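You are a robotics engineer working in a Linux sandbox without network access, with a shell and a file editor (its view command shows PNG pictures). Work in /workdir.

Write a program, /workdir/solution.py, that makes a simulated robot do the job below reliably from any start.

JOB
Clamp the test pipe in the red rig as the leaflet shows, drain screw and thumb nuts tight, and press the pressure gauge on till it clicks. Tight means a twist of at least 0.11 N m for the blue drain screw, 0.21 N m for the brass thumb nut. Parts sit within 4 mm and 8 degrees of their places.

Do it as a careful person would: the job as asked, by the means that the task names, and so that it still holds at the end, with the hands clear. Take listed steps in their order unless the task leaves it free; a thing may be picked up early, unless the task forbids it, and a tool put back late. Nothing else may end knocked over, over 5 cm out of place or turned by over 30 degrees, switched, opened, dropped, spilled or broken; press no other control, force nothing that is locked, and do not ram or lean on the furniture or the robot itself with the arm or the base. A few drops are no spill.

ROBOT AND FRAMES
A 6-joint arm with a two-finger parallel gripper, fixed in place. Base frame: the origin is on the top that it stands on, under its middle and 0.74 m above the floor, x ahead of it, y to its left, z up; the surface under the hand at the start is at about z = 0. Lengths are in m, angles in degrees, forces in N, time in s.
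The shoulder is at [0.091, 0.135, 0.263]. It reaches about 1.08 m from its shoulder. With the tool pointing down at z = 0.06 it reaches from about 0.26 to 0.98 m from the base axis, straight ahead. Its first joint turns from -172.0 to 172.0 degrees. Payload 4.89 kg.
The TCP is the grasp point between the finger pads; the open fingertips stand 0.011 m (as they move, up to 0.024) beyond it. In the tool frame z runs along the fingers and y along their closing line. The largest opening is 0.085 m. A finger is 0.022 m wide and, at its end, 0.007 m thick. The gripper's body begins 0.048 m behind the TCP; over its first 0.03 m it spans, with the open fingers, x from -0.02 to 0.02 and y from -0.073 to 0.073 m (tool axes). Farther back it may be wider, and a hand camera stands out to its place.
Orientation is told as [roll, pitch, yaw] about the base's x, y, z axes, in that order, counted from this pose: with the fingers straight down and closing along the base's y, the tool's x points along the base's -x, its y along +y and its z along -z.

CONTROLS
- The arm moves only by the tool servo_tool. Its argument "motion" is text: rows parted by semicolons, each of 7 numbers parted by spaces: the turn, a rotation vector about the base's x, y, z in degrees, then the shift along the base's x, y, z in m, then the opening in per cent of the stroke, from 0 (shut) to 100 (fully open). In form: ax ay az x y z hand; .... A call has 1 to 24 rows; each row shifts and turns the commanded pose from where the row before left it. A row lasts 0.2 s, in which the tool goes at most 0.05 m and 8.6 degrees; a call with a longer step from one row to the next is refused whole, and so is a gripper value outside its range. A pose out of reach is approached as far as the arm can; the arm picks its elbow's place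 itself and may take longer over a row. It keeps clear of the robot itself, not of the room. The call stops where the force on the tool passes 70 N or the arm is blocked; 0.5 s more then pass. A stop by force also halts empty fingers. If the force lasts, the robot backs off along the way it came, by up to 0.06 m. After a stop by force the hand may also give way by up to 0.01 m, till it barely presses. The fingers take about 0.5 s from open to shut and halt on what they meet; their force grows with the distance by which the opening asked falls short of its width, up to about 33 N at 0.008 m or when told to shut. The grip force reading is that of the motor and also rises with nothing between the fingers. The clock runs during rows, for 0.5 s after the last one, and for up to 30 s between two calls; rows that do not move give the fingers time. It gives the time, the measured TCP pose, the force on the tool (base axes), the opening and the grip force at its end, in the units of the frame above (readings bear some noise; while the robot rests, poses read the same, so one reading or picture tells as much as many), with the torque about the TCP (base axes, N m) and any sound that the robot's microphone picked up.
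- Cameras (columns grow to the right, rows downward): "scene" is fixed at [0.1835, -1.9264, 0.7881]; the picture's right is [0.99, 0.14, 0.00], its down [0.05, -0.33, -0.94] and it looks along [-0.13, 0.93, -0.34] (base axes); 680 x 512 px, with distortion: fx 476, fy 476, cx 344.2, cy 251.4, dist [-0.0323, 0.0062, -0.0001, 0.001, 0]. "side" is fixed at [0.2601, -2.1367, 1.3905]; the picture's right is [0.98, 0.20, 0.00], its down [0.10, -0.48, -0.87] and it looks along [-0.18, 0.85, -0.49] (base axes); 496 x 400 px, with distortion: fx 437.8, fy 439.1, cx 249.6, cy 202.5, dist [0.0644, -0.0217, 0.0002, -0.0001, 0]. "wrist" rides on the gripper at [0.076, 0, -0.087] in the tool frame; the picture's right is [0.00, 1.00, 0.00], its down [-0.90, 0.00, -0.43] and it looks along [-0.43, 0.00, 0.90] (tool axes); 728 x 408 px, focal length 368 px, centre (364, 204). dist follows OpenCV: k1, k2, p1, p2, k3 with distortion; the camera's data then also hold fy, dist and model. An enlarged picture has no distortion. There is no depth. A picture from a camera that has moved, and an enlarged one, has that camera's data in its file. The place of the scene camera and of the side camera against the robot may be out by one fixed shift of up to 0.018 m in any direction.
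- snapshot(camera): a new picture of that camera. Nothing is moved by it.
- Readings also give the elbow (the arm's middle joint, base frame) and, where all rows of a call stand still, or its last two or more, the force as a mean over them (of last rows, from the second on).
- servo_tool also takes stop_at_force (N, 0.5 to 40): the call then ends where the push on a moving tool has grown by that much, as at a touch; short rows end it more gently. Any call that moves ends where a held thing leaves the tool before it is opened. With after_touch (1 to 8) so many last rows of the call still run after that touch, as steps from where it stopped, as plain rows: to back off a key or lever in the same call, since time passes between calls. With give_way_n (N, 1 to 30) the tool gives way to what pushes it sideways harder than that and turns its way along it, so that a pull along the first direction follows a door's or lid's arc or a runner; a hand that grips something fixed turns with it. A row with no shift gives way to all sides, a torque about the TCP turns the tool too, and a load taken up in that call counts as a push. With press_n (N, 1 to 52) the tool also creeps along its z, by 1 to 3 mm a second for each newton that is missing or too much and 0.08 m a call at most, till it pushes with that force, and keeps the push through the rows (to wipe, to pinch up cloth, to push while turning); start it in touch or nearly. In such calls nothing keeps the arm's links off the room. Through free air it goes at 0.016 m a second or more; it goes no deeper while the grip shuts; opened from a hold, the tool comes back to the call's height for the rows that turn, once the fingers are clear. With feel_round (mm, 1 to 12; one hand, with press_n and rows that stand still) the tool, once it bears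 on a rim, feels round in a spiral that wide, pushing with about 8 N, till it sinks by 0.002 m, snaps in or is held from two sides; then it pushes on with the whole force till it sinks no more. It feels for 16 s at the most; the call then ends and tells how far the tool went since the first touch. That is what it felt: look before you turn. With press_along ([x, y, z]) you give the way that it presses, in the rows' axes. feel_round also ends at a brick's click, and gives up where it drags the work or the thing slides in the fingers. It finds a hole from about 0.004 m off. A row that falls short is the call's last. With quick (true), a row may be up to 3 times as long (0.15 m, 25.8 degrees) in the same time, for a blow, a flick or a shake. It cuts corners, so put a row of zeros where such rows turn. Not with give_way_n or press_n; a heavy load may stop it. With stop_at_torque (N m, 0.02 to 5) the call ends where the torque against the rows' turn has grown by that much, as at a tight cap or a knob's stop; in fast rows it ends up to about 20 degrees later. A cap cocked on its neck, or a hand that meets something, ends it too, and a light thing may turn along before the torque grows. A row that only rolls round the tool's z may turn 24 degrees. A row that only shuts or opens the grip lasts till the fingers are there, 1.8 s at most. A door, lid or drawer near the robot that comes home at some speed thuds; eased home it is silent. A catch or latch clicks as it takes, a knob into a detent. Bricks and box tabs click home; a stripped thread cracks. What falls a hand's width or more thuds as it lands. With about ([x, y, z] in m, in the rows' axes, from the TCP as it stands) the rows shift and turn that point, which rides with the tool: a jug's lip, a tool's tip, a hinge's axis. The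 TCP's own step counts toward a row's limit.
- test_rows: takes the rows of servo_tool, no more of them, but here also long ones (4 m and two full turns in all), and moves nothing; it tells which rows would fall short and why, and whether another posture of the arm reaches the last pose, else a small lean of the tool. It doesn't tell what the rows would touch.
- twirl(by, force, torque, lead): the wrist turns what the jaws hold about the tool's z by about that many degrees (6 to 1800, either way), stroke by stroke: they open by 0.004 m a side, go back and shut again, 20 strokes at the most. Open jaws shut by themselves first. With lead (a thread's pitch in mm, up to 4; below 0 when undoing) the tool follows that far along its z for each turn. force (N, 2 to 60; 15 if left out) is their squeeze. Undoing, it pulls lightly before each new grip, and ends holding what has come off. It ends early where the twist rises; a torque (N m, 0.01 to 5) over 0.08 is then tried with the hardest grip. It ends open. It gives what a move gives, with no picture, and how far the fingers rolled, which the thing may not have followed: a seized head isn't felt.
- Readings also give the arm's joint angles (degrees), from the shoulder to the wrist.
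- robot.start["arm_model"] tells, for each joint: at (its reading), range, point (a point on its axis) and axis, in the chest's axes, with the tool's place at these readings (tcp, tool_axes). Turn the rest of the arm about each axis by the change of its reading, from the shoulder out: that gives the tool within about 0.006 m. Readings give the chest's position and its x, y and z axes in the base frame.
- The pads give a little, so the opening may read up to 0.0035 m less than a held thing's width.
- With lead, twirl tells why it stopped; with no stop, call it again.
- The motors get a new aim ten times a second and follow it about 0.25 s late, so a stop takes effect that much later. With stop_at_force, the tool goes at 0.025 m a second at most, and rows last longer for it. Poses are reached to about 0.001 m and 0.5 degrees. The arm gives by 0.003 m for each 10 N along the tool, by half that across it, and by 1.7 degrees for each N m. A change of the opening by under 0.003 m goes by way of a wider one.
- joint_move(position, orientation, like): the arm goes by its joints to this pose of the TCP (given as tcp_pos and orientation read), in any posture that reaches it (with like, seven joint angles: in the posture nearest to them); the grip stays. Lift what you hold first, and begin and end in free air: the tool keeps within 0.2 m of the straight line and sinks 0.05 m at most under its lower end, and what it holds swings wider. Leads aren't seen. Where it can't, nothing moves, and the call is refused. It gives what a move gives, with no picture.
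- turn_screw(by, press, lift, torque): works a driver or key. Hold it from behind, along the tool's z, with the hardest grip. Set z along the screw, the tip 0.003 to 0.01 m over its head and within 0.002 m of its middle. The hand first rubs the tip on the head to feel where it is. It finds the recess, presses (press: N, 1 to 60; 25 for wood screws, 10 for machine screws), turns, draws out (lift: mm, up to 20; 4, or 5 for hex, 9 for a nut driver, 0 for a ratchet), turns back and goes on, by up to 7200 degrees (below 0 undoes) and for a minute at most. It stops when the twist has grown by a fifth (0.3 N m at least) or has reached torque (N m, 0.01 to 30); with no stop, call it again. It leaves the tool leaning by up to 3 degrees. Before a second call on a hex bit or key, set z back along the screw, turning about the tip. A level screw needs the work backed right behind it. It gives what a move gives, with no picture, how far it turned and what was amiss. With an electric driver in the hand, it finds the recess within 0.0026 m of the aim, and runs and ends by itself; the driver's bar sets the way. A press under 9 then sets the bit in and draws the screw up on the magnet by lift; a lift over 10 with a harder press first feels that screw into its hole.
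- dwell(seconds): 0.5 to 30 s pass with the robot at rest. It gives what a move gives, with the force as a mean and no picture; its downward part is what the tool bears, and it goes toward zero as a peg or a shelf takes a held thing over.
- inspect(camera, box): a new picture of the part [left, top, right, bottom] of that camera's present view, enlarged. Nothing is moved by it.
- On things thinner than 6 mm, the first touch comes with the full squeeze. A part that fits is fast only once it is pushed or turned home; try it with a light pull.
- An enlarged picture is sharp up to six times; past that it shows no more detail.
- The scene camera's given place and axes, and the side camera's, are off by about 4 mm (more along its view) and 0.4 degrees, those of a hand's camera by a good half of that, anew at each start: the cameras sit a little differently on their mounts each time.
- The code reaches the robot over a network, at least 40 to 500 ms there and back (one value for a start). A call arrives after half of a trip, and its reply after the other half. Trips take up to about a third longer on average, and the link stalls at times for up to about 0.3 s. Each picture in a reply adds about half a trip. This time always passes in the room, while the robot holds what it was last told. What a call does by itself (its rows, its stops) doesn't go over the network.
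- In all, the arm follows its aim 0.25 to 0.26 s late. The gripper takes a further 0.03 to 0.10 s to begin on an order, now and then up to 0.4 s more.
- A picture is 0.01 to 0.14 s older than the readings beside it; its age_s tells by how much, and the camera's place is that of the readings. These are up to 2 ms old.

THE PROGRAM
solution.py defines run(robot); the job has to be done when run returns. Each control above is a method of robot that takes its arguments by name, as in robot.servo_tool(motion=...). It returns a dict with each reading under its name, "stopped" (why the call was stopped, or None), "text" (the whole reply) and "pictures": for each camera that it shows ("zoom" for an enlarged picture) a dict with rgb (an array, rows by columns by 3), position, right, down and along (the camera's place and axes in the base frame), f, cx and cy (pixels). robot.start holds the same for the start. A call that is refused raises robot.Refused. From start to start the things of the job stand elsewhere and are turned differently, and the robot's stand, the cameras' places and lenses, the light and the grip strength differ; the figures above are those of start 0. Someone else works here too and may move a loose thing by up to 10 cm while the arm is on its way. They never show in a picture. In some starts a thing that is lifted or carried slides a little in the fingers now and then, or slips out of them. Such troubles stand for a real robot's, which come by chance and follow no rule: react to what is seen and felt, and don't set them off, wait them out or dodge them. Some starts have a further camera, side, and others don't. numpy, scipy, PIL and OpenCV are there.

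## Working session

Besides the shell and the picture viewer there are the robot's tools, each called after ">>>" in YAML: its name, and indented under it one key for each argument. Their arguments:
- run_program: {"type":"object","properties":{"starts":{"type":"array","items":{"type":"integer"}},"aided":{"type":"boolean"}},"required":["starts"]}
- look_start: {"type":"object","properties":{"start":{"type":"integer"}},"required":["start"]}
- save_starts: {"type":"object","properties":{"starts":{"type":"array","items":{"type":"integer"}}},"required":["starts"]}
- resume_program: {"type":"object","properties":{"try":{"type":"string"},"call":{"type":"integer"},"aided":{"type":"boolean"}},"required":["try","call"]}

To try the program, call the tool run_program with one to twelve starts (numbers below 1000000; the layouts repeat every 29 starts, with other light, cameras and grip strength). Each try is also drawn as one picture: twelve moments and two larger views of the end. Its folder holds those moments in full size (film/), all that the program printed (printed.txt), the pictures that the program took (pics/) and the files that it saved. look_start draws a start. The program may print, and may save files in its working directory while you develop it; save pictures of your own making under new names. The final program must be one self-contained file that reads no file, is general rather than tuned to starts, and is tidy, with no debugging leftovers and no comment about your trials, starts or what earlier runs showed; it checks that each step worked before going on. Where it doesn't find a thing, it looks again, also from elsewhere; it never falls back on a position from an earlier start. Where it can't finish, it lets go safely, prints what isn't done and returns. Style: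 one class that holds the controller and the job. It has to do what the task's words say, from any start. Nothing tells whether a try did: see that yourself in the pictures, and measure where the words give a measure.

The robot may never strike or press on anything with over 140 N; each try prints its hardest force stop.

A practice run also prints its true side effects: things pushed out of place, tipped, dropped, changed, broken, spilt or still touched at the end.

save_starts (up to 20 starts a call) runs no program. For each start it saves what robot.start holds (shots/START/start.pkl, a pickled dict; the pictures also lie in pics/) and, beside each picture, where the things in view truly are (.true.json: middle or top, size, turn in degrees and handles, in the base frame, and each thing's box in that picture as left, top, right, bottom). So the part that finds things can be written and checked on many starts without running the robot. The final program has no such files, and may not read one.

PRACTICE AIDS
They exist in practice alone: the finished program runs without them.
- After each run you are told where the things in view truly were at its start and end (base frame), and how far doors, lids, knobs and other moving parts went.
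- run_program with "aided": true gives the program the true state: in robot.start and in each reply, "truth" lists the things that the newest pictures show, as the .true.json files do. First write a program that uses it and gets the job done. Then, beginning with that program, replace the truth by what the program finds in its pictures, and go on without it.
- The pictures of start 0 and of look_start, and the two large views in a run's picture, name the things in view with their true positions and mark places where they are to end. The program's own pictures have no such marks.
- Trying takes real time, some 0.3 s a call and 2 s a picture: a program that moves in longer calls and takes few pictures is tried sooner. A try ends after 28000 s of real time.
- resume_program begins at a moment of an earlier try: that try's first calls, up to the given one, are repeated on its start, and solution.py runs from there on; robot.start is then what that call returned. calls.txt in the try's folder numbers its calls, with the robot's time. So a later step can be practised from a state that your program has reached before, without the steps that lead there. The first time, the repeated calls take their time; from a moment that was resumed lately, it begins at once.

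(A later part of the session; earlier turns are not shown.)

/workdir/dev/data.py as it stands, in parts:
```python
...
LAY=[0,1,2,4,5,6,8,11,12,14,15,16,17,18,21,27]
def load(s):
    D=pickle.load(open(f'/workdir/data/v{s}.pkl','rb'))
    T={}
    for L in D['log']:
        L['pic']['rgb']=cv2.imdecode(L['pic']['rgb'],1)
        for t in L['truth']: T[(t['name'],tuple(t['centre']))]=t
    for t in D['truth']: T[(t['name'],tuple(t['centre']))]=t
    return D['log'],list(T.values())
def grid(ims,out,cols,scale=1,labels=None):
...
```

```bash
cd /workdir && cat solution.py dev/lib.py dev/data.py dev/t2.py dev/t7.py dev/base.py
```

```text
import numpy as np, cv2, pickle
from types import SimpleNamespace as NS
from scipy.spatial.transform import Rotation as Rot
FLIP=np.diag([-1.,1.,-1.]); UP=np.array([0,0,1.])
CAM=np.array([0.076,0,-0.087]); ALONG=np.array([-0.432,0,0.902])
def unit(v): return v/np.linalg.norm(v)
def Rof(o): return Rot.from_euler('xyz',o,degrees=True).as_matrix()@FLIP
def wristaxis(p,z):
    W=np.array(p)-0.242*z; x,y=W[0]-0.06,W[1]
    j1=np.arctan2(y,x)-np.arcsin(0.134/np.hypot(x,y))
    return unit(np.cross(z,[-np.sin(j1),np.cos(j1),0]))
def roll_of(p,R):
    z=R[:,2]; u=wristaxis(p,z); return np.degrees(np.arctan2(-R[:,0]@np.cross(z,u),-R[:,0]@u))
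def from_roll(p,z,r):
    u=wristaxis(p,z); r=np.radians(r); x=-(u*np.cos(r)+np.cross(z,u)*np.sin(r)); return np.column_stack([x,np.cross(z,x),z])
def plane(P,uv,z):
    A=np.array([P['right'],P['down'],P['along']]); r=np.c_[(uv+0.5-[P['cx'],P['cy']])/P['f'],np.ones(len(uv))]@A
    t=(z-P['position'][2])/r[:,2:]; return P['position']+r*t,t.min()>0
def reds(P):
    r,g,b=np.moveaxis(cv2.GaussianBlur(P['rgb'].astype('f4'),(0,0),0.8),2,0)
    m=((r>1.6*g)&(r>1.6*b)&(g-b<0.15*r)&(r>45)).astype('u1'); m=cv2.morphologyEx(m,cv2.MORPH_CLOSE,np.ones((3,3),'u1')); out=[]
    for c in cv2.findContours(m,cv2.RETR_EXTERNAL,cv2.CHAIN_APPROX_NONE)[0]:
        if len(c)<12: continue
        X,ok=plane(P,cv2.convexHull(c)[:,0].astype(float),0.015); A=cv2.contourArea(X[:,:2].astype('f4')); rect=cv2.minAreaRect(X[:,:2].astype('f4'))
        if ok and 0.008<A<0.06 and np.hypot(*rect[0])<1.1: out.append((abs(A-0.0245),rect))
    return sorted(out,key=lambda o:o[0])
class A:
    def __init__(s,r): s.r=r; s.take(r.start); s.log=[]
    def take(s,d): s.d=d; s.p=np.array(d['tcp_pos']); s.R=Rof(d['orientation']); return d
    def go(s,p,R,hand=100):
        p=np.array(p,float); r0,r1=roll_of(s.p,s.R),roll_of(p,R); n=max(1,int(np.ceil(np.linalg.norm(p-s.p)/0.048)))
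        lim=8.4
        while True:
            rows=[];pp,RR=s.p,s.R;ok=True
            for t in np.arange(1,n+1)/n:
                q=s.p+(p-s.p)*t; Q=from_roll(q,unit(s.R[:,2]*(1-t)+R[:,2]*t),r0+(r1-r0)*t)
                rv=Rot.from_matrix(Q@RR.T).as_rotvec(degrees=True); ok&=np.linalg.norm(rv)<lim
                rows.append(' '.join('%.6f'%v for v in [*rv,*(q-pp),hand])); pp,RR=q,Q
            if ok: break
            n+=1
        try:
            for i in range(0,len(rows),24):
                d=s.take(s.r.servo_tool(motion=';'.join(rows[i:i+24])))
                if d['stopped']: print('STOP',d['text'])
        except s.r.Refused as e:
            s.slow=1; s.go(p,R,hand); s.slow=0; return

    def snap(s,tag):
        d=s.r.snapshot(camera='wrist'); P=d['pictures']['wrist']
        s.log.append(dict(tag=tag,pic=P,p=s.p,R=s.R,w=s.d['grip_width'],truth=d.get('truth'))); return P
    def above(s,xy,h,roll):
        z=-UP; c=np.array([*xy,h])
        for _ in range(4):
            R=from_roll(c,z,roll); x=unit(R[:,0]*[1,1,0]); z=-UP*0.902+x*0.432
        R=from_roll(c,z,roll); s.go(c-R@CAM,R)
def run(robot):
    a=A(robot); truth=robot.start['truth']
    c=np.array(reds(robot.start['pictures']['scene'])[0][1][0])
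    a.go([*a.p[:2],max(a.p[2],0.36)],a.R)
    a.above(c,0.48,0); P=a.snap('find'); rect=reds(P)[0][1]; c=np.array(rect[0]); yaw=np.radians(rect[2]+(0 if rect[1][0]>rect[1][1] else 90))
    ex=np.array([np.cos(yaw),np.sin(yaw)]); ex*=np.sign(ex@c)
    a.above(c-0.2*ex,0.45,0); a.snap('near')
    for roll in (-135,-45,45,135):
        p=np.array([*c,0.25]); a.go(p,from_roll(p,-UP,roll)); a.snap('spin')
    p=np.array([*(c+0.14*ex),0.32]); a.go(p,from_roll(p,-UP,0)); a.snap("far")
    T=[t for t in truth if t['name']!='leaflet']; T.sort(key=lambda t:np.array(t['centre'][:2])@-ex)
    rng=np.random.default_rng(int(abs(c[0])*1e5)); seen=set()
    for t in T:
        if t['name'] in seen and rng.random()<0.5: continue
        seen.add(t['name']); p=np.array([*t['centre'][:2],0.24]); r=np.hypot(p[0]-0.06,p[1])
        if r<0.33: continue
        if r>0.89: p[:2]=np.array([0.06,0])+(p[:2]-[0.06,0])*0.89/r; roll=0
        else: roll=rng.uniform(-100,100)
        a.go(p,from_roll(p,-UP,roll),rng.choice([45,70,100])); a.snap('hover '+t['name'])
    for L in a.log: L['pic']=dict(L['pic'],rgb=cv2.imencode('.png',L['pic']['rgb'])[1])
    pickle.dump(dict(log=a.log,truth=truth),open('views.pkl','wb'))
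import sys,glob,time; sys.path.insert(0,'/workdir/dev')
from data import *
for f in sorted(glob.glob('/workdir/src/[a-e]_*.py')): exec(compile(open(f).read(),f,'exec'))
np.set_printoptions(precision=4,suppress=True,linewidth=170)
def draw(view,things,img=None,k=1):
    im=view.image.clip(0,255).astype('u1') if img is None else img
    im=cv2.resize(im,None,fx=k,fy=k,interpolation=cv2.INTER_CUBIC) if k!=1 else im.copy()
    for m,p in things:
        L=outlines(view,m,p)
        for u,r in zip(project(view,L.points),L.rim|L.mouth):
            cv2.circle(im,tuple(np.rint((u+0.5)*k-0.5).astype(int)),0 if k==1 else 1,(255,0,255) if r else (0,255,255),-1)
    return im
def views_of(log,mount=np.eye(4)): return [make_view(L['pic'],frame(L['p'],L['R']),L['w'],mount) for L in log]
KIND={'blue drain screw':'screw','black seal':'seal','test pipe':'pipe','orange plug':'plug','clamp bar':'bar','black washer':'washer','brass thumb nut':'nut','pressure gauge':'gauge','leaflet':'leaflet'}
def true_pose(t):
    return frame((*t['centre'][:2],t['centre'][2]-t['size'][2]/2 if t['foot_top_z'][0]>0.001 or t['tilt']>1 else 0),turn(Z,t['yaw']))
def yaw_of(p): return np.degrees(np.arctan2(p[1,0],p[0,0]))
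import pickle,cv2,glob,json,numpy as np
from PIL import Image, ImageDraw
LAY=[0,1,2,4,5,6,8,11,12,14,15,16,17,18,21,27]
def load(s):
    D=pickle.load(open(f'/workdir/data/v{s}.pkl','rb'))
    T={}
    for L in D['log']:
        L['pic']['rgb']=cv2.imdecode(L['pic']['rgb'],1)
        for t in L['truth']: T[(t['name'],tuple(t['centre']))]=t
    for t in D['truth']: T[(t['name'],tuple(t['centre']))]=t
    return D['log'],list(T.values())
def grid(ims,out,cols,scale=1,labels=None):
    w=max(i.shape[1] for i in ims);h=max(i.shape[0] for i in ims)
    M=Image.new('RGB',(cols*w,h*((len(ims)+cols-1)//cols)))
    for i,im in enumerate(ims):
        im=Image.fromarray(np.ascontiguousarray(im).astype('u1'))
        if labels: ImageDraw.Draw(im).text((3,3),str(labels[i]),fill=(255,255,0))
        M.paste(im,((i%cols)*w,(i//cols)*h))
    if scale!=1: M=M.resize((int(M.size[0]*scale),int(M.size[1]*scale)),Image.LANCZOS)
    M.save(out,quality=92)
exec(open('/workdir/dev/lib.py').read())
out={}
for s in LAY:
    log,T=load(s); V=views_of(log); t0=time.time()
    rig=find_rig(V[0]); s0=support(V[0],RIG,rig)
    rig=frame((*rig[:2,3],0),turn(Z,yaw_of(rig)))
    mount=np.eye(4); use=[V[0]]+V[2:6]
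    rig=fit(use,RIG,rig,(0.02,0.02,0.0001,0.01,0.01,5),(0.008,0.006,0.004,0.003,0.002,0.0015,0.001,0.001),mount=mount)
    for v in V: remount(v,mount)
    errs=[]
    for L,v in zip(log,V):
        if L['tag'].startswith('hover'):
            for t in T:
                if t['name']==L['tag'][6:] and np.hypot(*(L['p'][:2]-t['centre'][:2]))<0.01 and KIND[t['name']]!='bar':
                    p0=true_pose(t); p=fit([v],PARTS[KIND[t['name']]],p0,(0.01,0.01,0.0001,0.01,0.01,5),(0.003,0.002,0.001)); errs.append((p[:2,3]-p0[:2,3])*1e3)
    errs=np.array(errs)
    print(s,'%.2f'%s0,[round(support(v,RIG,rig),2) for v in use],rig[:3,3],'%.1f'%yaw_of(rig),mount[:3,3]*1e3,Rotation.from_matrix(mount[:3,:3]).as_rotvec()*1e3,'err mean',errs.mean(0).round(2),'sd',errs.std(0).round(2),'%.1fs'%(time.time()-t0))
    out[s]=(rig,mount)
    if s==0: grid([draw(v,[(RIG,rig)],(v.image*np.where(silhouette(v,v.screens)[...,None],[1,1,2.5],1)).clip(0,255).astype('u1')) for v in (V[0],V[2],V[8],V[9])],'/workdir/view/a.jpg',2)
pickle.dump(out,open('/workdir/data/rigs.pkl','wb'))
exec(open('/workdir/dev/lib.py').read())
RG=pickle.load(open('/workdir/data/rigs.pkl','rb'))
res={}
for s in map(int,sys.argv[1:]):
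    log,T=load(s); rig,mount=RG[s]; V=views_of(log,mount); t0=time.time()
    leaf=find_leaflet(V[:7],rig); F=parts_in(V[:7],list(PARTS),[(RIG,rig),(LEAFLET,leaf)]); out=[]
    for k in PARTS:
        tp=[true_pose(t) for t in T if KIND[t['name']]==k]; o=''
        for f in [f for f in F if f.kind==k][:len(tp)+1]: o+=('+' if any(gap(f.pose,p)<0.012 for p in tp) else '-')+'%.0f'%(100*f.score)
        out.append(k+o)
    print(s,' '.join(out),'%.0fs'%(time.time()-t0),flush=True); res[s]=(leaf,F)
    pickle.dump((leaf,[(f.kind,f.pose,f.score) for f in F]),open(f'/workdir/data/surv{s}.pkl','wb'))
import numpy as np, cv2, pickle, json
from scipy.spatial.transform import Rotation as Rot
from PIL import Image
R0=np.diag([-1.,1.,-1.])
def Rof(o): return Rot.from_euler('xyz',o,degrees=True).as_matrix()@R0
def Rz(a): return Rot.from_euler('z',a,degrees=True).as_matrix()
def pose(yaw,pitch=0): return Rz(yaw)@Rot.from_euler('y',pitch,degrees=True).as_matrix()@R0
CAM=np.array([0.076,0,-0.087]); ALONG=np.array([-0.43,0,0.903])
def wrap(a): return (a+180)%360-180
def armframe(p,z):
    W=np.array(p)-0.242*z; x,y=W[0]-0.06,W[1]
    j1=np.arctan2(y,x)-np.arcsin(0.134/np.hypot(x,y))
    el=np.array([-np.sin(j1),np.cos(j1),0]); u=np.cross(z,el); return u/np.linalg.norm(u)
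def roll_of(p,R):
    z=R[:,2]; u=armframe(p,z); return np.degrees(np.arctan2(-R[:,0]@np.cross(z,u),-R[:,0]@u))
def from_roll(p,z,r):
    u=armframe(p,z); r=np.radians(r); x=-(u*np.cos(r)+np.cross(z,u)*np.sin(r)); return np.column_stack([x,np.cross(z,x),z])
class Arm:
    def __init__(s,robot):
        s.r=robot; s.take(robot.start); s.hand=100; s.n=0; s.cp,s.cR=s.p,s.R
    def take(s,d):
        s.d=d; s.p=np.array(d['tcp_pos']); s.R=Rof(d['orientation']); return d
    def go(s,p,R=None,hand=None,step=0.045,tail=0,**kw):
        s.p,s.R=s.cp,s.cR
        R=s.R if R is None else R
        if hand is not None: s.hand=hand
        p=np.array(p,float); r0,r1=roll_of(s.p,s.R),roll_of(p,R)
        n=max(1,int(np.ceil(np.linalg.norm(p-s.p)/step)))
        while True:
            rows=[];pp,RR=s.p,s.R;ok=True
            for t in np.arange(1,n+1)/n:
                q=s.p+(p-s.p)*t; z=s.R[:,2]*(1-t)+R[:,2]*t; Q=from_roll(q,z/np.linalg.norm(z),r0+(r1-r0)*t)
                rv=Rot.from_matrix(Q@RR.T).as_rotvec(degrees=True); ok&=np.linalg.norm(rv)<8.4
                rows.append(' '.join('%.6f'%v for v in [*rv,*(q-pp),s.hand])); pp,RR=q,Q
            if ok: break
            n+=1
        rows+=['0 0 0 0 0 0 %.1f'%s.hand]*tail
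        for i in range(0,len(rows),24):
            d=s.take(s.r.servo_tool(motion=';'.join(rows[i:i+24]),**kw))
        s.cp,s.cR=(p,R) if not d['stopped'] else (s.p,s.R)
        return d
    def snap(s,name,cam='wrist',box=None):
        d=s.r.snapshot(camera=cam) if box is None else s.r.inspect(camera=cam,box=box)
        pic=list(d['pictures'].values())[0]
        pickle.dump(dict(pic=pic,p=s.p,R=s.R,cp=s.cp,cR=s.cR,truth=d.get('truth'),j=s.d['joint angles'],reply={k:v for k,v in d.items() if k!='pictures'}),open(name+'.pkl','wb'))
        Image.fromarray(pic['rgb']).save(name+'.png'); return pic
    def lookat(s,t,dist,yaw,pitch):
        R=pose(yaw,pitch); c=np.array(t)-dist*(R@ALONG); return s.go(c-R@CAM,R)
    def cam(s):
        return s.p+s.R@CAM, s.R@np.array([0,1.,0]), s.R@np.array([-0.903,0,-0.43]), s.R@ALONG
    def zoomat(s,name,t,half):
        c,r,dn,al=s.cam(); v=np.array(t)-c; z=v@al
        u=364+368*(v@r)/z; w=204+368*(v@dn)/z; h=max(34,368*half/z)
        return s.snap(name,box=[max(0,int(u-h*728/408)),max(0,int(w-h)),min(728,int(u+h*728/408)),min(408,int(w+h))])
    def rel(s,p,R=None,hand=None,**kw):
        s.cp,s.cR=s.p,s.R; return s.go(p,R,hand,**kw)
    def settle(s,p,R,tol=0.0004):
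        for i in range(4):
            s.rel(p,R)
            if np.linalg.norm((s.p-p)[:2])<tol: break
    def grip(s,hand,n=3):
        s.hand=hand; return s.take(s.r.servo_tool(motion=';'.join(['0 0 0 0 0 0 %.1f'%hand]*n)))
    def log(s,tag):
        d=s.d; print(tag,d['t'],d['tcp_pos'],d['orientation'],'F',d.get('mean force',d['force']),'T',d['wrist_torque'],'w',d['grip_width'],d['gripper_force'],'j7',d['joint angles'][-1],'|',(d['stopped'] or '')[:40],'|',
          {k:v for k,v in d.items() if k not in ('t','tcp_pos','orientation','force','mean force','wrist_torque','grip_width','gripper_force','joint angles','stopped','text','pictures','elbow','chest position','chest axes','truth') and 'allow' not in k and 'stopped' not in k})
    def truth(s,name):
        d=s.r.snapshot(camera='scene'); print('   TRUE',[(t['centre'],t['yaw'],t['tilt']) for t in d['truth'] if name in t['name']])
    def pick(s,xy,tipz,w,yaw,name):
        s.rel([s.p[0],s.p[1],0.27]); s.rel([*xy,0.27],pose(yaw),(w+0.014)/0.085*100)
        z=tipz+ext(w); s.rel([*xy,z+0.01],pose(yaw)); s.settle([*xy,z],pose(yaw)); s.log('at'); s.grip(0); s.log('grip')
        off=s.p-[*xy,0]; s.snap(name+'_g',box=[214,200,514,368])
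        s.rel([*s.p[:2],0.27]); s.log('lift'); return off
def ext(w): return np.sqrt(0.05715**2-(w/2-0.0052)**2)-0.0326
O=np.array([0.5195,-0.3107,0])
def rows(L): return ';'.join(' '.join('%.6f'%v for v in r) for r in L)
def strokes(a,n,deg,lead,w,tq,step=24,name=None):
    op=(w+0.009)/0.085*100
    for i in range(n):
        k=int(np.ceil(deg/24))
        a.take(a.r.servo_tool(motion=rows([[0,0,0,0,0,0,op]]+[[0,0,deg/k,0,0,0,op]]*k+[[0,0,0,0,0,0,op],[0,0,0,0,0,0,0]]))); 
        k=int(np.ceil(deg/step))
        a.take(a.r.servo_tool(motion=rows([[0,0,-deg/k,0,0,-lead*deg/k/360,0]]*k),stop_at_torque=tq)); a.log('stroke'); a.hand=0
        if a.d['stopped']: 
            a.take(a.r.dwell(seconds=0.5)); a.log('dwell'); break
def torque(a,n=4):
    T=[a.take(a.r.dwell(seconds=0.5))['wrist_torque'] for _ in range(n)]; return np.round(np.mean(T,0),3)
def strokes(a,n,deg,lead,w,tq,squeeze,step=24):
    op=(w+0.009)/0.085*100; sh=(w-squeeze)/0.085*100
    for i in range(n):
        k=int(np.ceil(deg/24))
        a.take(a.r.servo_tool(motion=rows([[0,0,0,0,0,0,op]]+[[0,0,deg/k,0,0,0,op]]*k+[[0,0,0,0,0,0,op],[0,0,0,0,0,0,sh]]))); 
        k=int(np.ceil(deg/step))
        a.take(a.r.servo_tool(motion=rows([[0,0,-deg/k,0,0,-lead*deg/k/360,sh]]*k),stop_at_torque=tq)); a.log('stroke'); a.hand=sh
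        if a.d['stopped']: 
            print('T',torque(a)); break
def put(a,name,xy,zb,off,yaw,entry,w,F=8):
    R=pose(yaw); P=np.array([*xy,0])
    a.rel([a.p[0],a.p[1],0.29]); a.rel(P+[0,0,0.29],R); a.rel(P+[0,0,entry+off[2]+0.02],R); a.snap(name+'_h',box=[114,128,614,408])
    a.settle(P+[0,0,entry+off[2]+0.003],R); a.log('above')
    a.rel(P+[0,0,zb+off[2]-0.004],R,step=0.003,stop_at_force=F); a.log('touch'); print('   bottom',a.p[2]-off[2],'want',zb); a.truth(name)
    a.grip((w+0.01)/0.085*100); a.rel(a.p+[0,0,0.04]); a.snap(name+'_e',box=[114,0,614,280]); a.rel([a.p[0],a.p[1],0.29]); a.truth(name)
```

```bash
cd /workdir && ls runs | head -50; ls view | head -80; cat runs/013*/printed.txt | cut -c1-330 | head -70
```

```text
003_start3
004_start3
005_start3
006_start3
007_start3
008_start3
009_start3
010_start3
011_start3
012_start3
013_start3
014_start3
015_start0
015_start1
015_start2
015_start4
016_start0
016_start1
016_start2
016_start4
017_start11
017_start12
017_start14
017_start15
017_start16
017_start17
017_start18
017_start21
017_start27
017_start5
017_start6
017_start8
a.jpg
a.png
b.jpg
cal.jpg
hand.jpg
leaf.jpg
leaf.png
scene_0.jpg
scene_12.jpg
scene_24.jpg
side.jpg
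top.jpg
wrist_0.jpg
wrist_12.jpg
wrist_24.jpg
at 241.7 [0.4318, -0.1943, 0.0323] [0.3, -0.1, 0.1] F [0.2, 0.6, 0.1] T [0.0, 0.0, 0.02] w 0.0531 0.1 j7 -46.4 | None | {}
grip 243.3 [0.4314, -0.1948, 0.0327] [0.3, -0.1, 0.1] F [0.14, 0.14, 0.41] T [-0.02, -0.01, 0.02] w 0.0411 42.7 j7 -46.5 | None | {}
lift 246.2 [0.4285, -0.1946, 0.2711] [0.2, -0.2, 0.1] F [-0.2, -0.5, -0.4] T [-0.03, 0.01, 0.01] w 0.0411 42.5 j7 -46.9 | None | {}
above 256.3 [0.5187, -0.3106, 0.0563] [0.1, 0.1, 45.0] F [0.0, 0.9, -1.0] T [0.01, 0.04, 0.0] w 0.0411 42.6 j7 -93.1 | None | {}
touch 258.1 [0.5198, -0.3099, 0.0489] [0.2, 0.0, 45.0] F [0.5, 0.6, 1.2] T [0.05, 0.03, 0.02] w 0.0411 43.1 j7 -92.9 | stopped in row 5: the force on the tool changed by as much as was asked; the commanded pose now lies on the row's line, as far along as the tool got | {'stopped in row 5': "the force on the tool changed by as mu
   bottom 0.0162 want 0.015
   TRUE [([0.519, -0.31, 0.026], -64.0, 0)]
   TRUE [([0.519, -0.31, 0.026], -64.0, 0)]
at 273.9 [0.3371, -0.2288, 0.0715] [-0.3, -0.1, -45.1] F [0.6, 0.2, -0.6] T [0.0, 0.01, -0.01] w 0.0625 0.1 j7 -16.1 | None | {}
grip 275.6 [0.337, -0.229, 0.0715] [0.1, 0.1, -44.6] F [0.04, -0.01, 0.33] T [-0.01, 0.04, -0.02] w 0.0486 42.8 j7 -16.9 | None | {}
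lift 278.2 [0.3358, -0.2273, 0.2685] [0.1, 0.2, -44.6] F [0.1, 0.1, -2.4] T [0.04, 0.0, 0.01] w 0.0486 42.8 j7 -16.9 | None | {}
above 286.0 [0.5198, -0.3107, 0.1106] [0.1, 0.0, 44.9] F [0.1, -0.4, -1.8] T [0.02, 0.01, -0.02] w 0.0486 43.0 j7 -92.9 | None | {}
touch 287.5 [0.5195, -0.3109, 0.1062] [0.1, 0.0, 44.9] F [-0.4, 0.6, -2.9] T [0.01, -0.01, -0.03] w 0.0486 42.6 j7 -92.9 | stopped in row 3: the force on the tool changed by as much as was asked; the commanded pose now lies on the row's line, as far along as the tool got | {'stopped in row 3': "the force on the tool changed by a
   bottom 0.03470000000000001 want 0.023
   TRUE [([0.52, -0.311, 0.074], -66.0, 0)]
   TRUE [([0.52, -0.311, 0.064], -66.0, 0)]
at 301.8 [0.297, -0.3982, 0.0462] [0.1, 0.2, 0.0] F [0.2, -0.7, 0.1] T [-0.01, -0.02, 0.0] w 0.0314 0.0 j7 -76.0 | None | {}
grip 303.9 [0.2971, -0.3979, 0.0464] [0.0, 0.2, 0.0] F [-0.07, -0.11, 0.27] T [-0.02, -0.03, 0.0] w 0.0178 43.1 j7 -75.9 | None | {}
lift 306.5 [0.2976, -0.3991, 0.2699] [0.0, 0.2, 0.0] F [0.6, 1.1, -1.6] T [0.01, 0.01, 0.03] w 0.0178 42.5 j7 -75.9 | None | {}
above 316.3 [0.5192, -0.3107, 0.1527] [-0.6, 0.3, 45.1] F [0.8, -0.6, 0.0] T [0.04, -0.02, -0.02] w 0.0178 42.5 j7 -93.1 | None | {}
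touch 318.6 [0.5183, -0.3104, 0.1389] [-0.2, -0.1, 45.1] F [2.0, -0.8, 1.3] T [-0.09, -0.11, 0.01] w 0.0178 42.9 j7 -93.2 | stopped in row 7: the force on the tool changed by as much as was asked; the commanded pose now lies on the row's line, as far along as the tool got | {'stopped in row 7': "the force on the tool changed by 
   bottom 0.0925 want 0.091
   TRUE [([0.519, -0.31, 0.118], -61.0, 0)]
   TRUE [([0.519, -0.31, 0.118], -62.0, 0)]
at 332.1 [0.4313, -0.4511, 0.0249] [-0.1, -0.1, -6.0] F [1.0, 0.4, 0.4] T [0.02, -0.01, 0.01] w 0.0537 0.1 j7 -57.8 | None | {}
grip 333.7 [0.4311, -0.452, 0.0247] [0.0, -0.1, -6.0] F [0.04, 0.0, 0.66] T [0.0, -0.08, 0.0] w 0.04 42.8 j7 -57.9 | None | {}
lift 336.5 [0.4314, -0.4524, 0.2681] [-0.1, -0.1, -6.0] F [-0.8, -0.3, -1.2] T [0.01, -0.02, 0.04] w 0.04 42.4 j7 -57.9 | None | {}
above 346.0 [0.5195, -0.3109, 0.1771] [0.2, -0.1, -0.2] F [0.3, -0.5, -0.6] T [0.03, -0.01, -0.01] w 0.04 42.5 j7 -48.0 | None | {}
touch 349.0 [0.5205, -0.3113, 0.1531] [0.1, 0.0, -0.1] F [-0.4, 0.3, -1.3] T [0.0, 0.06, 0.03] w 0.04 42.7 j7 -48.0 | stopped in row 11: the force on the tool changed by as much as was asked; the commanded pose now lies on the row's line, as far along as the tool got | {'stopped in row 11': "the force on the tool changed by as m
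   bottom 0.12840000000000001 want 0.111
   TRUE [([0.521, -0.311, 0.13], 180.0, 0)]
   TRUE [([0.521, -0.31, 0.118], 180.0, 0)]
at 363.4 [0.7412, -0.2092, 0.026] [0.1, -0.5, 0.1] F [-0.7, -0.3, -0.1] T [-0.01, -0.05, -0.01] w 0.0354 0.1 j7 -28.1 | None | {}
grip 365.2 [0.7407, -0.21, 0.0261] [-0.3, -0.3, 0.1] F [-0.02, -0.33, 0.31] T [0.02, 0.01, 0.04] w 0.021 42.9 j7 -28.0 | None | {}
lift 368.1 [0.7382, -0.209, 0.2714] [-0.3, -0.3, 0.1] F [0.4, 0.0, -0.4] T [0.0, -0.02, 0.01] w 0.021 42.7 j7 -28.0 | None | {}
above 377.5 [0.5774, -0.3112, 0.179] [-0.2, 0.0, -0.3] F [-0.1, 0.9, -1.0] T [-0.03, 0.02, 0.0] w 0.021 42.6 j7 -43.4 | None | {}
touch 379.1 [0.5778, -0.3109, 0.1751] [-0.2, 0.0, -0.3] F [0.5, 0.7, 0.6] T [0.01, -0.04, 0.0] w 0.021 42.6 j7 -43.4 | stopped in row 4: the force on the tool changed by as much as was asked; the commanded pose now lies on the row's line, as far along as the tool got | {'stopped in row 4': "the force on the tool changed by as mu
   bottom 0.149 want 0.123
   TRUE [([0.578, -0.311, 0.153], -134.0, 0), ([0.799, -0.33, 0.004], -102.0, 0)]
   TRUE [([0.578, -0.309, 0.128], -136.0, 0), ([0.799, -0.33, 0.004], -102.0, 0)]
at 394.4 [0.7988, -0.3303, 0.026] [0.2, -0.1, -0.2] F [-0.7, -0.5, -0.2] T [-0.01, 0.02, 0.0] w 0.0366 0.1 j7 -33.5 | None | {}
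grip 396.1 [0.7988, -0.3303, 0.026] [0.2, -0.1, -0.2] F [0.11, 0.09, 0.53] T [0.03, 0.0, 0.03] w 0.0214 43.2 j7 -33.6 | None | {}
lift 398.9 [0.7983, -0.3303, 0.2701] [0.3, -0.1, -0.1] F [0.5, -0.6, -0.7] T [0.02, 0.0, -0.02] w 0.0214 42.6 j7 -33.6 | None | {}
above 408.9 [0.4609, -0.3103, 0.1791] [-0.1, 0.3, 0.0] F [0.5, -0.4, 0.1] T [-0.01, -0.01, -0.01] w 0.0214 42.8 j7 -52.9 | None | {}
touch 412.1 [0.4613, -0.3107, 0.1473] [0.2, -0.5, 0.0] F [-1.7, 0.9, 6.0] T [0.04, 0.0, 0.02] w 0.0214 42.7 j7 -53.3 | None | {}
   bottom 0.12129999999999999 want 0.123
   TRUE [([0.578, -0.31, 0.138], -136.0, 7), ([0.462, -0.311, 0.125], -102.0, 0)]
   TRUE [([0.579, -0.31, 0.128], -137.0, 0), ([0.463, -0.31, 0.128], -102.0, 0)]
```

View /workdir/start0/pics/000_wrist.png

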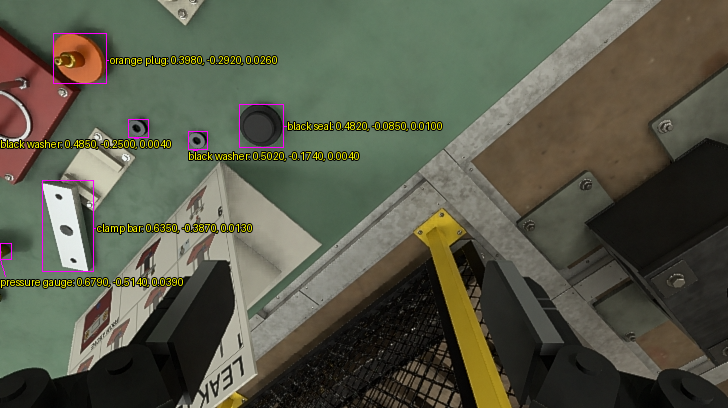

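View /workdir/view/leaf.jpg

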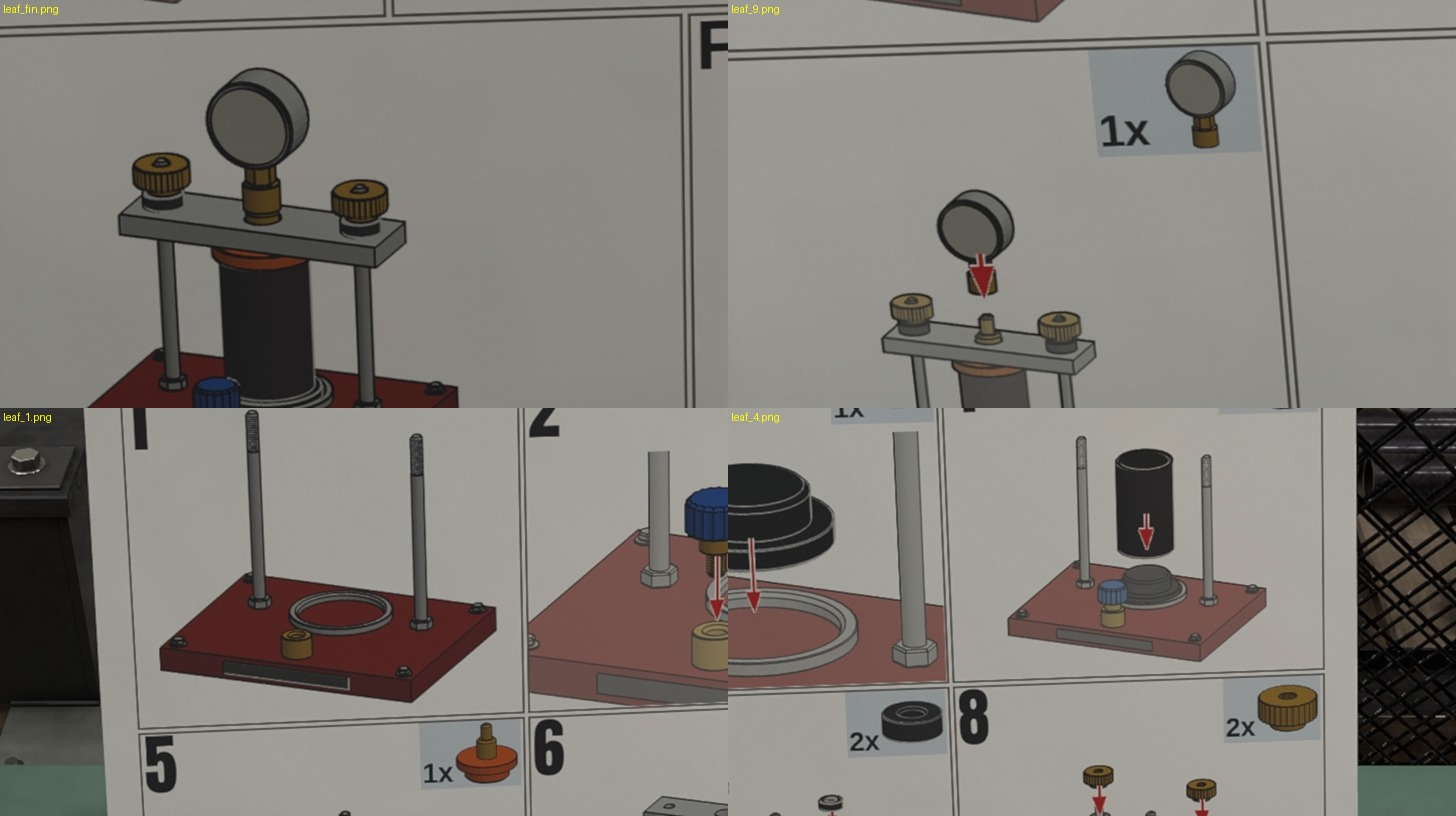

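```bash
cd /workdir && export OMP_NUM_THREADS=1 && cat > /tmp/a.py <<'E'
exec(open('/workdir/dev/lib.py').read())
ims=[];lab=[]
for s in LAY[:12]:
    log,T=load(s); ims.append(log[0]['pic']['rgb']); lab.append(s)
grid(ims,'/workdir/view/a.jpg',3,0.8,lab)
log,T=load(0)
for t in T: print({k:v for k,v in t.items() if k not in('box',)})
E
python3 /tmp/a.py; cat runs/014*/printed.txt | cut -c1-260 | head -40
```

```text
{'name': 'black seal', 'centre': [0.482, -0.085, 0.01], 'size': [0.056, 0.056, 0.02], 'yaw': 178.0, 'tilt': 0, 'foot_top_z': [0.0, 0.02]}
{'name': 'test pipe', 'centre': [0.278, -0.362, 0.04], 'size': [0.048, 0.048, 0.08], 'yaw': 131.0, 'tilt': 0, 'foot_top_z': [0.0, 0.08]}
{'name': 'orange plug', 'centre': [0.398, -0.292, 0.026], 'size': [0.056, 0.056, 0.052], 'yaw': -21.0, 'tilt': 0, 'foot_top_z': [0.0, 0.052]}
{'name': 'clamp bar', 'centre': [0.635, -0.387, 0.013], 'size': [0.15, 0.04, 0.012], 'yaw': 168.0, 'tilt': 5, 'foot_top_z': [0.0, 0.025]}
{'name': 'black washer', 'centre': [0.485, -0.25, 0.004], 'size': [0.022, 0.022, 0.008], 'yaw': -61.0, 'tilt': 0, 'foot_top_z': [0.0, 0.008]}
{'name': 'black washer', 'centre': [0.502, -0.174, 0.004], 'size': [0.022, 0.022, 0.008], 'yaw': -147.0, 'tilt': 0, 'foot_top_z': [0.0, 0.008]}
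{'name': 'blue drain screw', 'centre': [0.229, -0.3, 0.017], 'size': [0.025, 0.025, 0.033], 'yaw': -132.0, 'tilt': 0, 'foot_top_z': [0.0, 0.033]}
{'name': 'brass thumb nut', 'centre': [0.768, -0.567, 0.008], 'size': [0.03, 0.03, 0.016], 'yaw': -175.0, 'tilt': 0, 'foot_top_z': [0.0, 0.016]}
{'name': 'brass thumb nut', 'centre': [0.529, -0.561, 0.008], 'size': [0.03, 0.03, 0.016], 'yaw': -74.0, 'tilt': 0, 'foot_top_z': [0.0, 0.016]}
{'name': 'pressure gauge', 'centre': [0.679, -0.514, 0.039], 'size': [0.05, 0.024, 0.077], 'yaw': 79.0, 'tilt': 0, 'foot_top_z': [0.0, 0.077]}
{'name': 'leaflet', 'centre': [0.748, -0.231, 0.133], 'size': [0.42, 0.193, 0.265], 'yaw': -45.0, 'tilt': 0, 'foot_top_z': [0.0, 0.265]}
at 425.1 [0.6293, -0.232, 0.0286] [0.1, 0.0, -0.5] F [-0.8, -0.7, -0.3] T [0.01, 0.04, 0.01] w 0.0444 0.1 j7 -34.3 |  | {'stops so far': '1, the hardest at 70 N'}
grip 426.7 [0.6294, -0.232, 0.0288] [0.1, -0.1, -0.5] F [0.21, -0.09, 0.35] T [-0.02, -0.01, 0.02] w 0.03 43.1 j7 -34.3 |  | {'stops so far': '1, the hardest at 70 N'}
lift 429.6 [0.6284, -0.2332, 0.2657] [0.2, 0.0, -0.5] F [0.0, -0.6, -0.5] T [0.0, -0.04, -0.01] w 0.0294 42.9 j7 -34.5 |  | {'stops so far': '1, the hardest at 70 N'}
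above 436.8 [0.5778, -0.31, 0.1816] [-0.1, -0.1, 121.3] F [0.0, 0.3, -0.6] T [-0.03, -0.01, -0.02] w 0.0294 42.3 j7 -165.1 |  | {'stops so far': '1, the hardest at 70 N'}
touch 438.9 [0.5773, -0.3103, 0.1714] [-0.2, 0.0, 121.3] F [0.5, 0.4, -0.7] T [0.02, -0.05, 0.0] w 0.0294 42.8 j7 -165.2 |  | {'stops so far': '1, the hardest at 70 N'}
bottom 0.1426
   TRUE [([0.577, -0.31, 0.151], 115.0, 1), ([0.855, -0.214, 0.008], 29.0, 0)]
turn 441.2 [0.5776, -0.31, 0.1677] [-0.1, -0.2, 11.0] F [1.3, 3.5, 2.9] T [-0.05, 0.02, 0.04] w 0.0294 43.1 j7 -54.8 |  | {'stops so far': '1, the hardest at 70 N'}
turn 443.2 [0.5779, -0.3099, 0.1673] [-0.3, -0.1, -99.1] F [0.6, 2.3, 2.9] T [0.0, 0.01, 0.01] w 0.0294 42.4 j7 55.5 |  | {'stops so far': '1, the hardest at 70 N'}
turn 445.1 [0.5781, -0.3103, 0.1671] [-0.2, -0.1, 151.0] F [0.3, 3.5, 4.1] T [-0.02, 0.01, 0.07] w 0.0294 42.2 j7 165.2 |  | {'stops so far': '1, the hardest at 70 N'}
bottom 0.1383
   TRUE [([0.578, -0.31, 0.146], 144.0, 0), ([0.855, -0.214, 0.008], 29.0, 0)]
stroke 454.8 [0.5775, -0.3099, 0.1643] [-0.1, 0.3, 151.0] F [4.5, 2.4, 1.9] T [0.06, -0.05, 0.01] w 0.0291 8.8 j7 165.1 |  | {'stops so far': '1, the hardest at 70 N'}
stroke 463.7 [0.5779, -0.3101, 0.1634] [-0.1, -0.1, 150.8] F [3.4, -1.6, -0.9] T [-0.05, -0.04, 0.03] w 0.0292 8.1 j7 165.5 |  | {'stops so far': '1, the hardest at 70 N'}
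stroke 472.3 [0.578, -0.3103, 0.1619] [0.0, -0.2, 151.3] F [0.7, 0.6, 1.0] T [0.03, -0.01, -0.01] w 0.0289 8.3 j7 165.0 |  | {'stops so far': '1, the hardest at 70 N'}
stroke 480.9 [0.578, -0.3103, 0.1604] [-0.3, -0.2, 150.9] F [2.0, 2.7, 0.8] T [0.03, -0.05, 0.03] w 0.0291 9.2 j7 165.3 |  | {'stops so far': '1, the hardest at 70 N'}
stroke 490.1 [0.5781, -0.3102, 0.1587] [0.0, 0.3, 150.9] F [4.5, 2.2, 0.9] T [0.05, -0.1, 0.03] w 0.0287 8.0 j7 165.3 |  | {'stops so far': '1, the hardest at 70 N'}
stroke 498.1 [0.5779, -0.3098, 0.1576] [0.2, 0.1, -76.5] F [0.1, -0.6, 1.7] T [0.0, -0.01, -0.05] w 0.0296 9.6 j7 32.7 | stopped in row 10: the torque grew by th | {'stops so far': '1, the hardest at 70 N'}
T [-0.012 -0.005 -0.032]
   TRUE [([0.578, -0.31, 0.14], 95.0, 0), ([0.855, -0.214, 0.008], 29.0, 0)]
at 515.8 [0.855, -0.2136, 0.0288] [0.0, -0.2, 0.3] F [0.0, 0.6, 0.0] T [-0.02, -0.01, -0.02] w 0.044 0.1 j7 -24.7 |  | {'stops so far': '1, the hardest at 70 N'}
grip 517.4 [0.8549, -0.2137, 0.029] [0.0, -0.2, 0.3] F [-0.43, 0.04, 0.6] T [0.04, -0.01, 0.0] w 0.0301 43.2 j7 -24.7 |  | {'stops so far': '1, the hardest at 70 N'}
lift 520.2 [0.8539, -0.2134, 0.2668] [0.0, -0.1, 0.3] F [-0.4, -0.5, -0.9] T [0.0, -0.01, 0.0] w 0.0301 42.5 j7 -24.7 |  | {'stops so far': '1, the hardest at 70 N'}
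above 527.2 [0.4618, -0.3105, 0.1823] [0.1, 0.3, 111.9] F [-1.0, 0.6, -1.1] T [-0.03, 0.0, 0.02] w 0.0301 42.7 j7 -164.8 |  | {'stops so far': '1, the hardest at 70 N'}
touch 528.8 [0.462, -0.3103, 0.1777] [0.2, 0.2, 112.0] F [-0.9, 1.7, -0.1] T [0.02, 0.02, 0.0] w 0.0301 42.8 j7 -164.8 | stopped in row 4: the force on the tool  | {'stops so far': '1, the hardest at 70 N'}
bottom 0.1487
   TRUE [([0.578, -0.31, 0.14], 95.0, 0), ([0.462, -0.311, 0.157], 141.0, 0)]
turn 531.4 [0.4622, -0.3109, 0.1707] [0.0, 0.2, 2.1] F [0.1, 0.2, -1.6] T [-0.02, -0.02, -0.02] w 0.0301 43.0 j7 -55.0 |  | {'stops so far': '1, the hardest at 70 N'}
turn 533.5 [0.4618, -0.3104, 0.1682] [0.0, 0.2, -108.1] F [-1.3, 1.3, 3.7] T [0.02, 0.01, 0.04] w 0.0301 42.5 j7 55.1 |  | {'stops so far': '1, the hardest at 70 N'}
turn 535.4 [0.4617, -0.3099, 0.1678] [0.0, 0.1, 142.0] F [0.3, 0.4, 2.8] T [0.04, 0.03, 0.03] w 0.0301 42.5 j7 165.0 |  | {'stops so far': '1, the hardest at 70 N'}
bottom 0.1388
   TRUE [([0.578, -0.31, 0.14], 95.0, 0), ([0.462, -0.31, 0.147], 171.0, 0)]
stroke 544.6 [0.4623, -0.3104, 0.1652] [0.1, -0.1, 141.8] F [-0.1, 0.3, 0.1] T [0.0, 0.05, -0.03] w 0.0301 11.2 j7 165.3 |  | {'stops so far': '1, the hardest at 70 N'}
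stroke 553.2 [0.4617, -0.31, 0.1636] [0.1, -0.1, 141.8] F [0.7, 0.3, 0.4] T [-0.03, 0.04, 0.04] w 0.0301 9.3 j7 165.3 |  | {'stops so far': '1, the hardest at 70 N'}
stroke 561.9 [0.4623, -0.3102, 0.1619] [0.0, -0.1, 142.0] F [-0.2, 0.1, 0.1] T [-0.07, 0.04, -0.02] w 0.0301 12.3 j7 165.1 |  | {'stops so far': '1, the hardest at 70 N'}
stroke 570.5 [0.4621, -0.31, 0.1611] [0.1, -0.1, 141.9] F [0.4, 1.1, 0.4] T [0.0, 0.03, -0.03] w 0.0301 8.7 j7 165.2 |  | {'stops so far': '1, the hardest at 70 N'}
stroke 579.1 [0.4618, -0.3103, 0.1592] [0.0, 0.0, 141.5] F [2.2, 2.8, -0.4] T [0.1, -0.05, 0.03] w 0.0301 8.0 j7 165.5 |  | {'stops so far': '1, the hardest at 70 N'}
stroke 587.8 [0.4624, -0.3105, 0.1578] [0.0, -0.2, 142.1] F [0.7, 0.3, 0.7] T [0.01, 0.0, 0.12] w 0.0297 8.3 j7 165.0 |  | {'stops so far': '1, the hardest at 70 N'}
stroke 596.1 [0.4623, -0.3105, 0.1568] [0.2, 0.0, -49.7] F [-0.2, -0.6, 0.4] T [-0.02, -0.01, -0.02] w 0.0297 8.0 j7 -3.3 | stopped in row 8: the torque grew by the | {'stops so far': '1, the hardest at 70 N'}
T [ 0.002 -0.038 -0.03 ]
```

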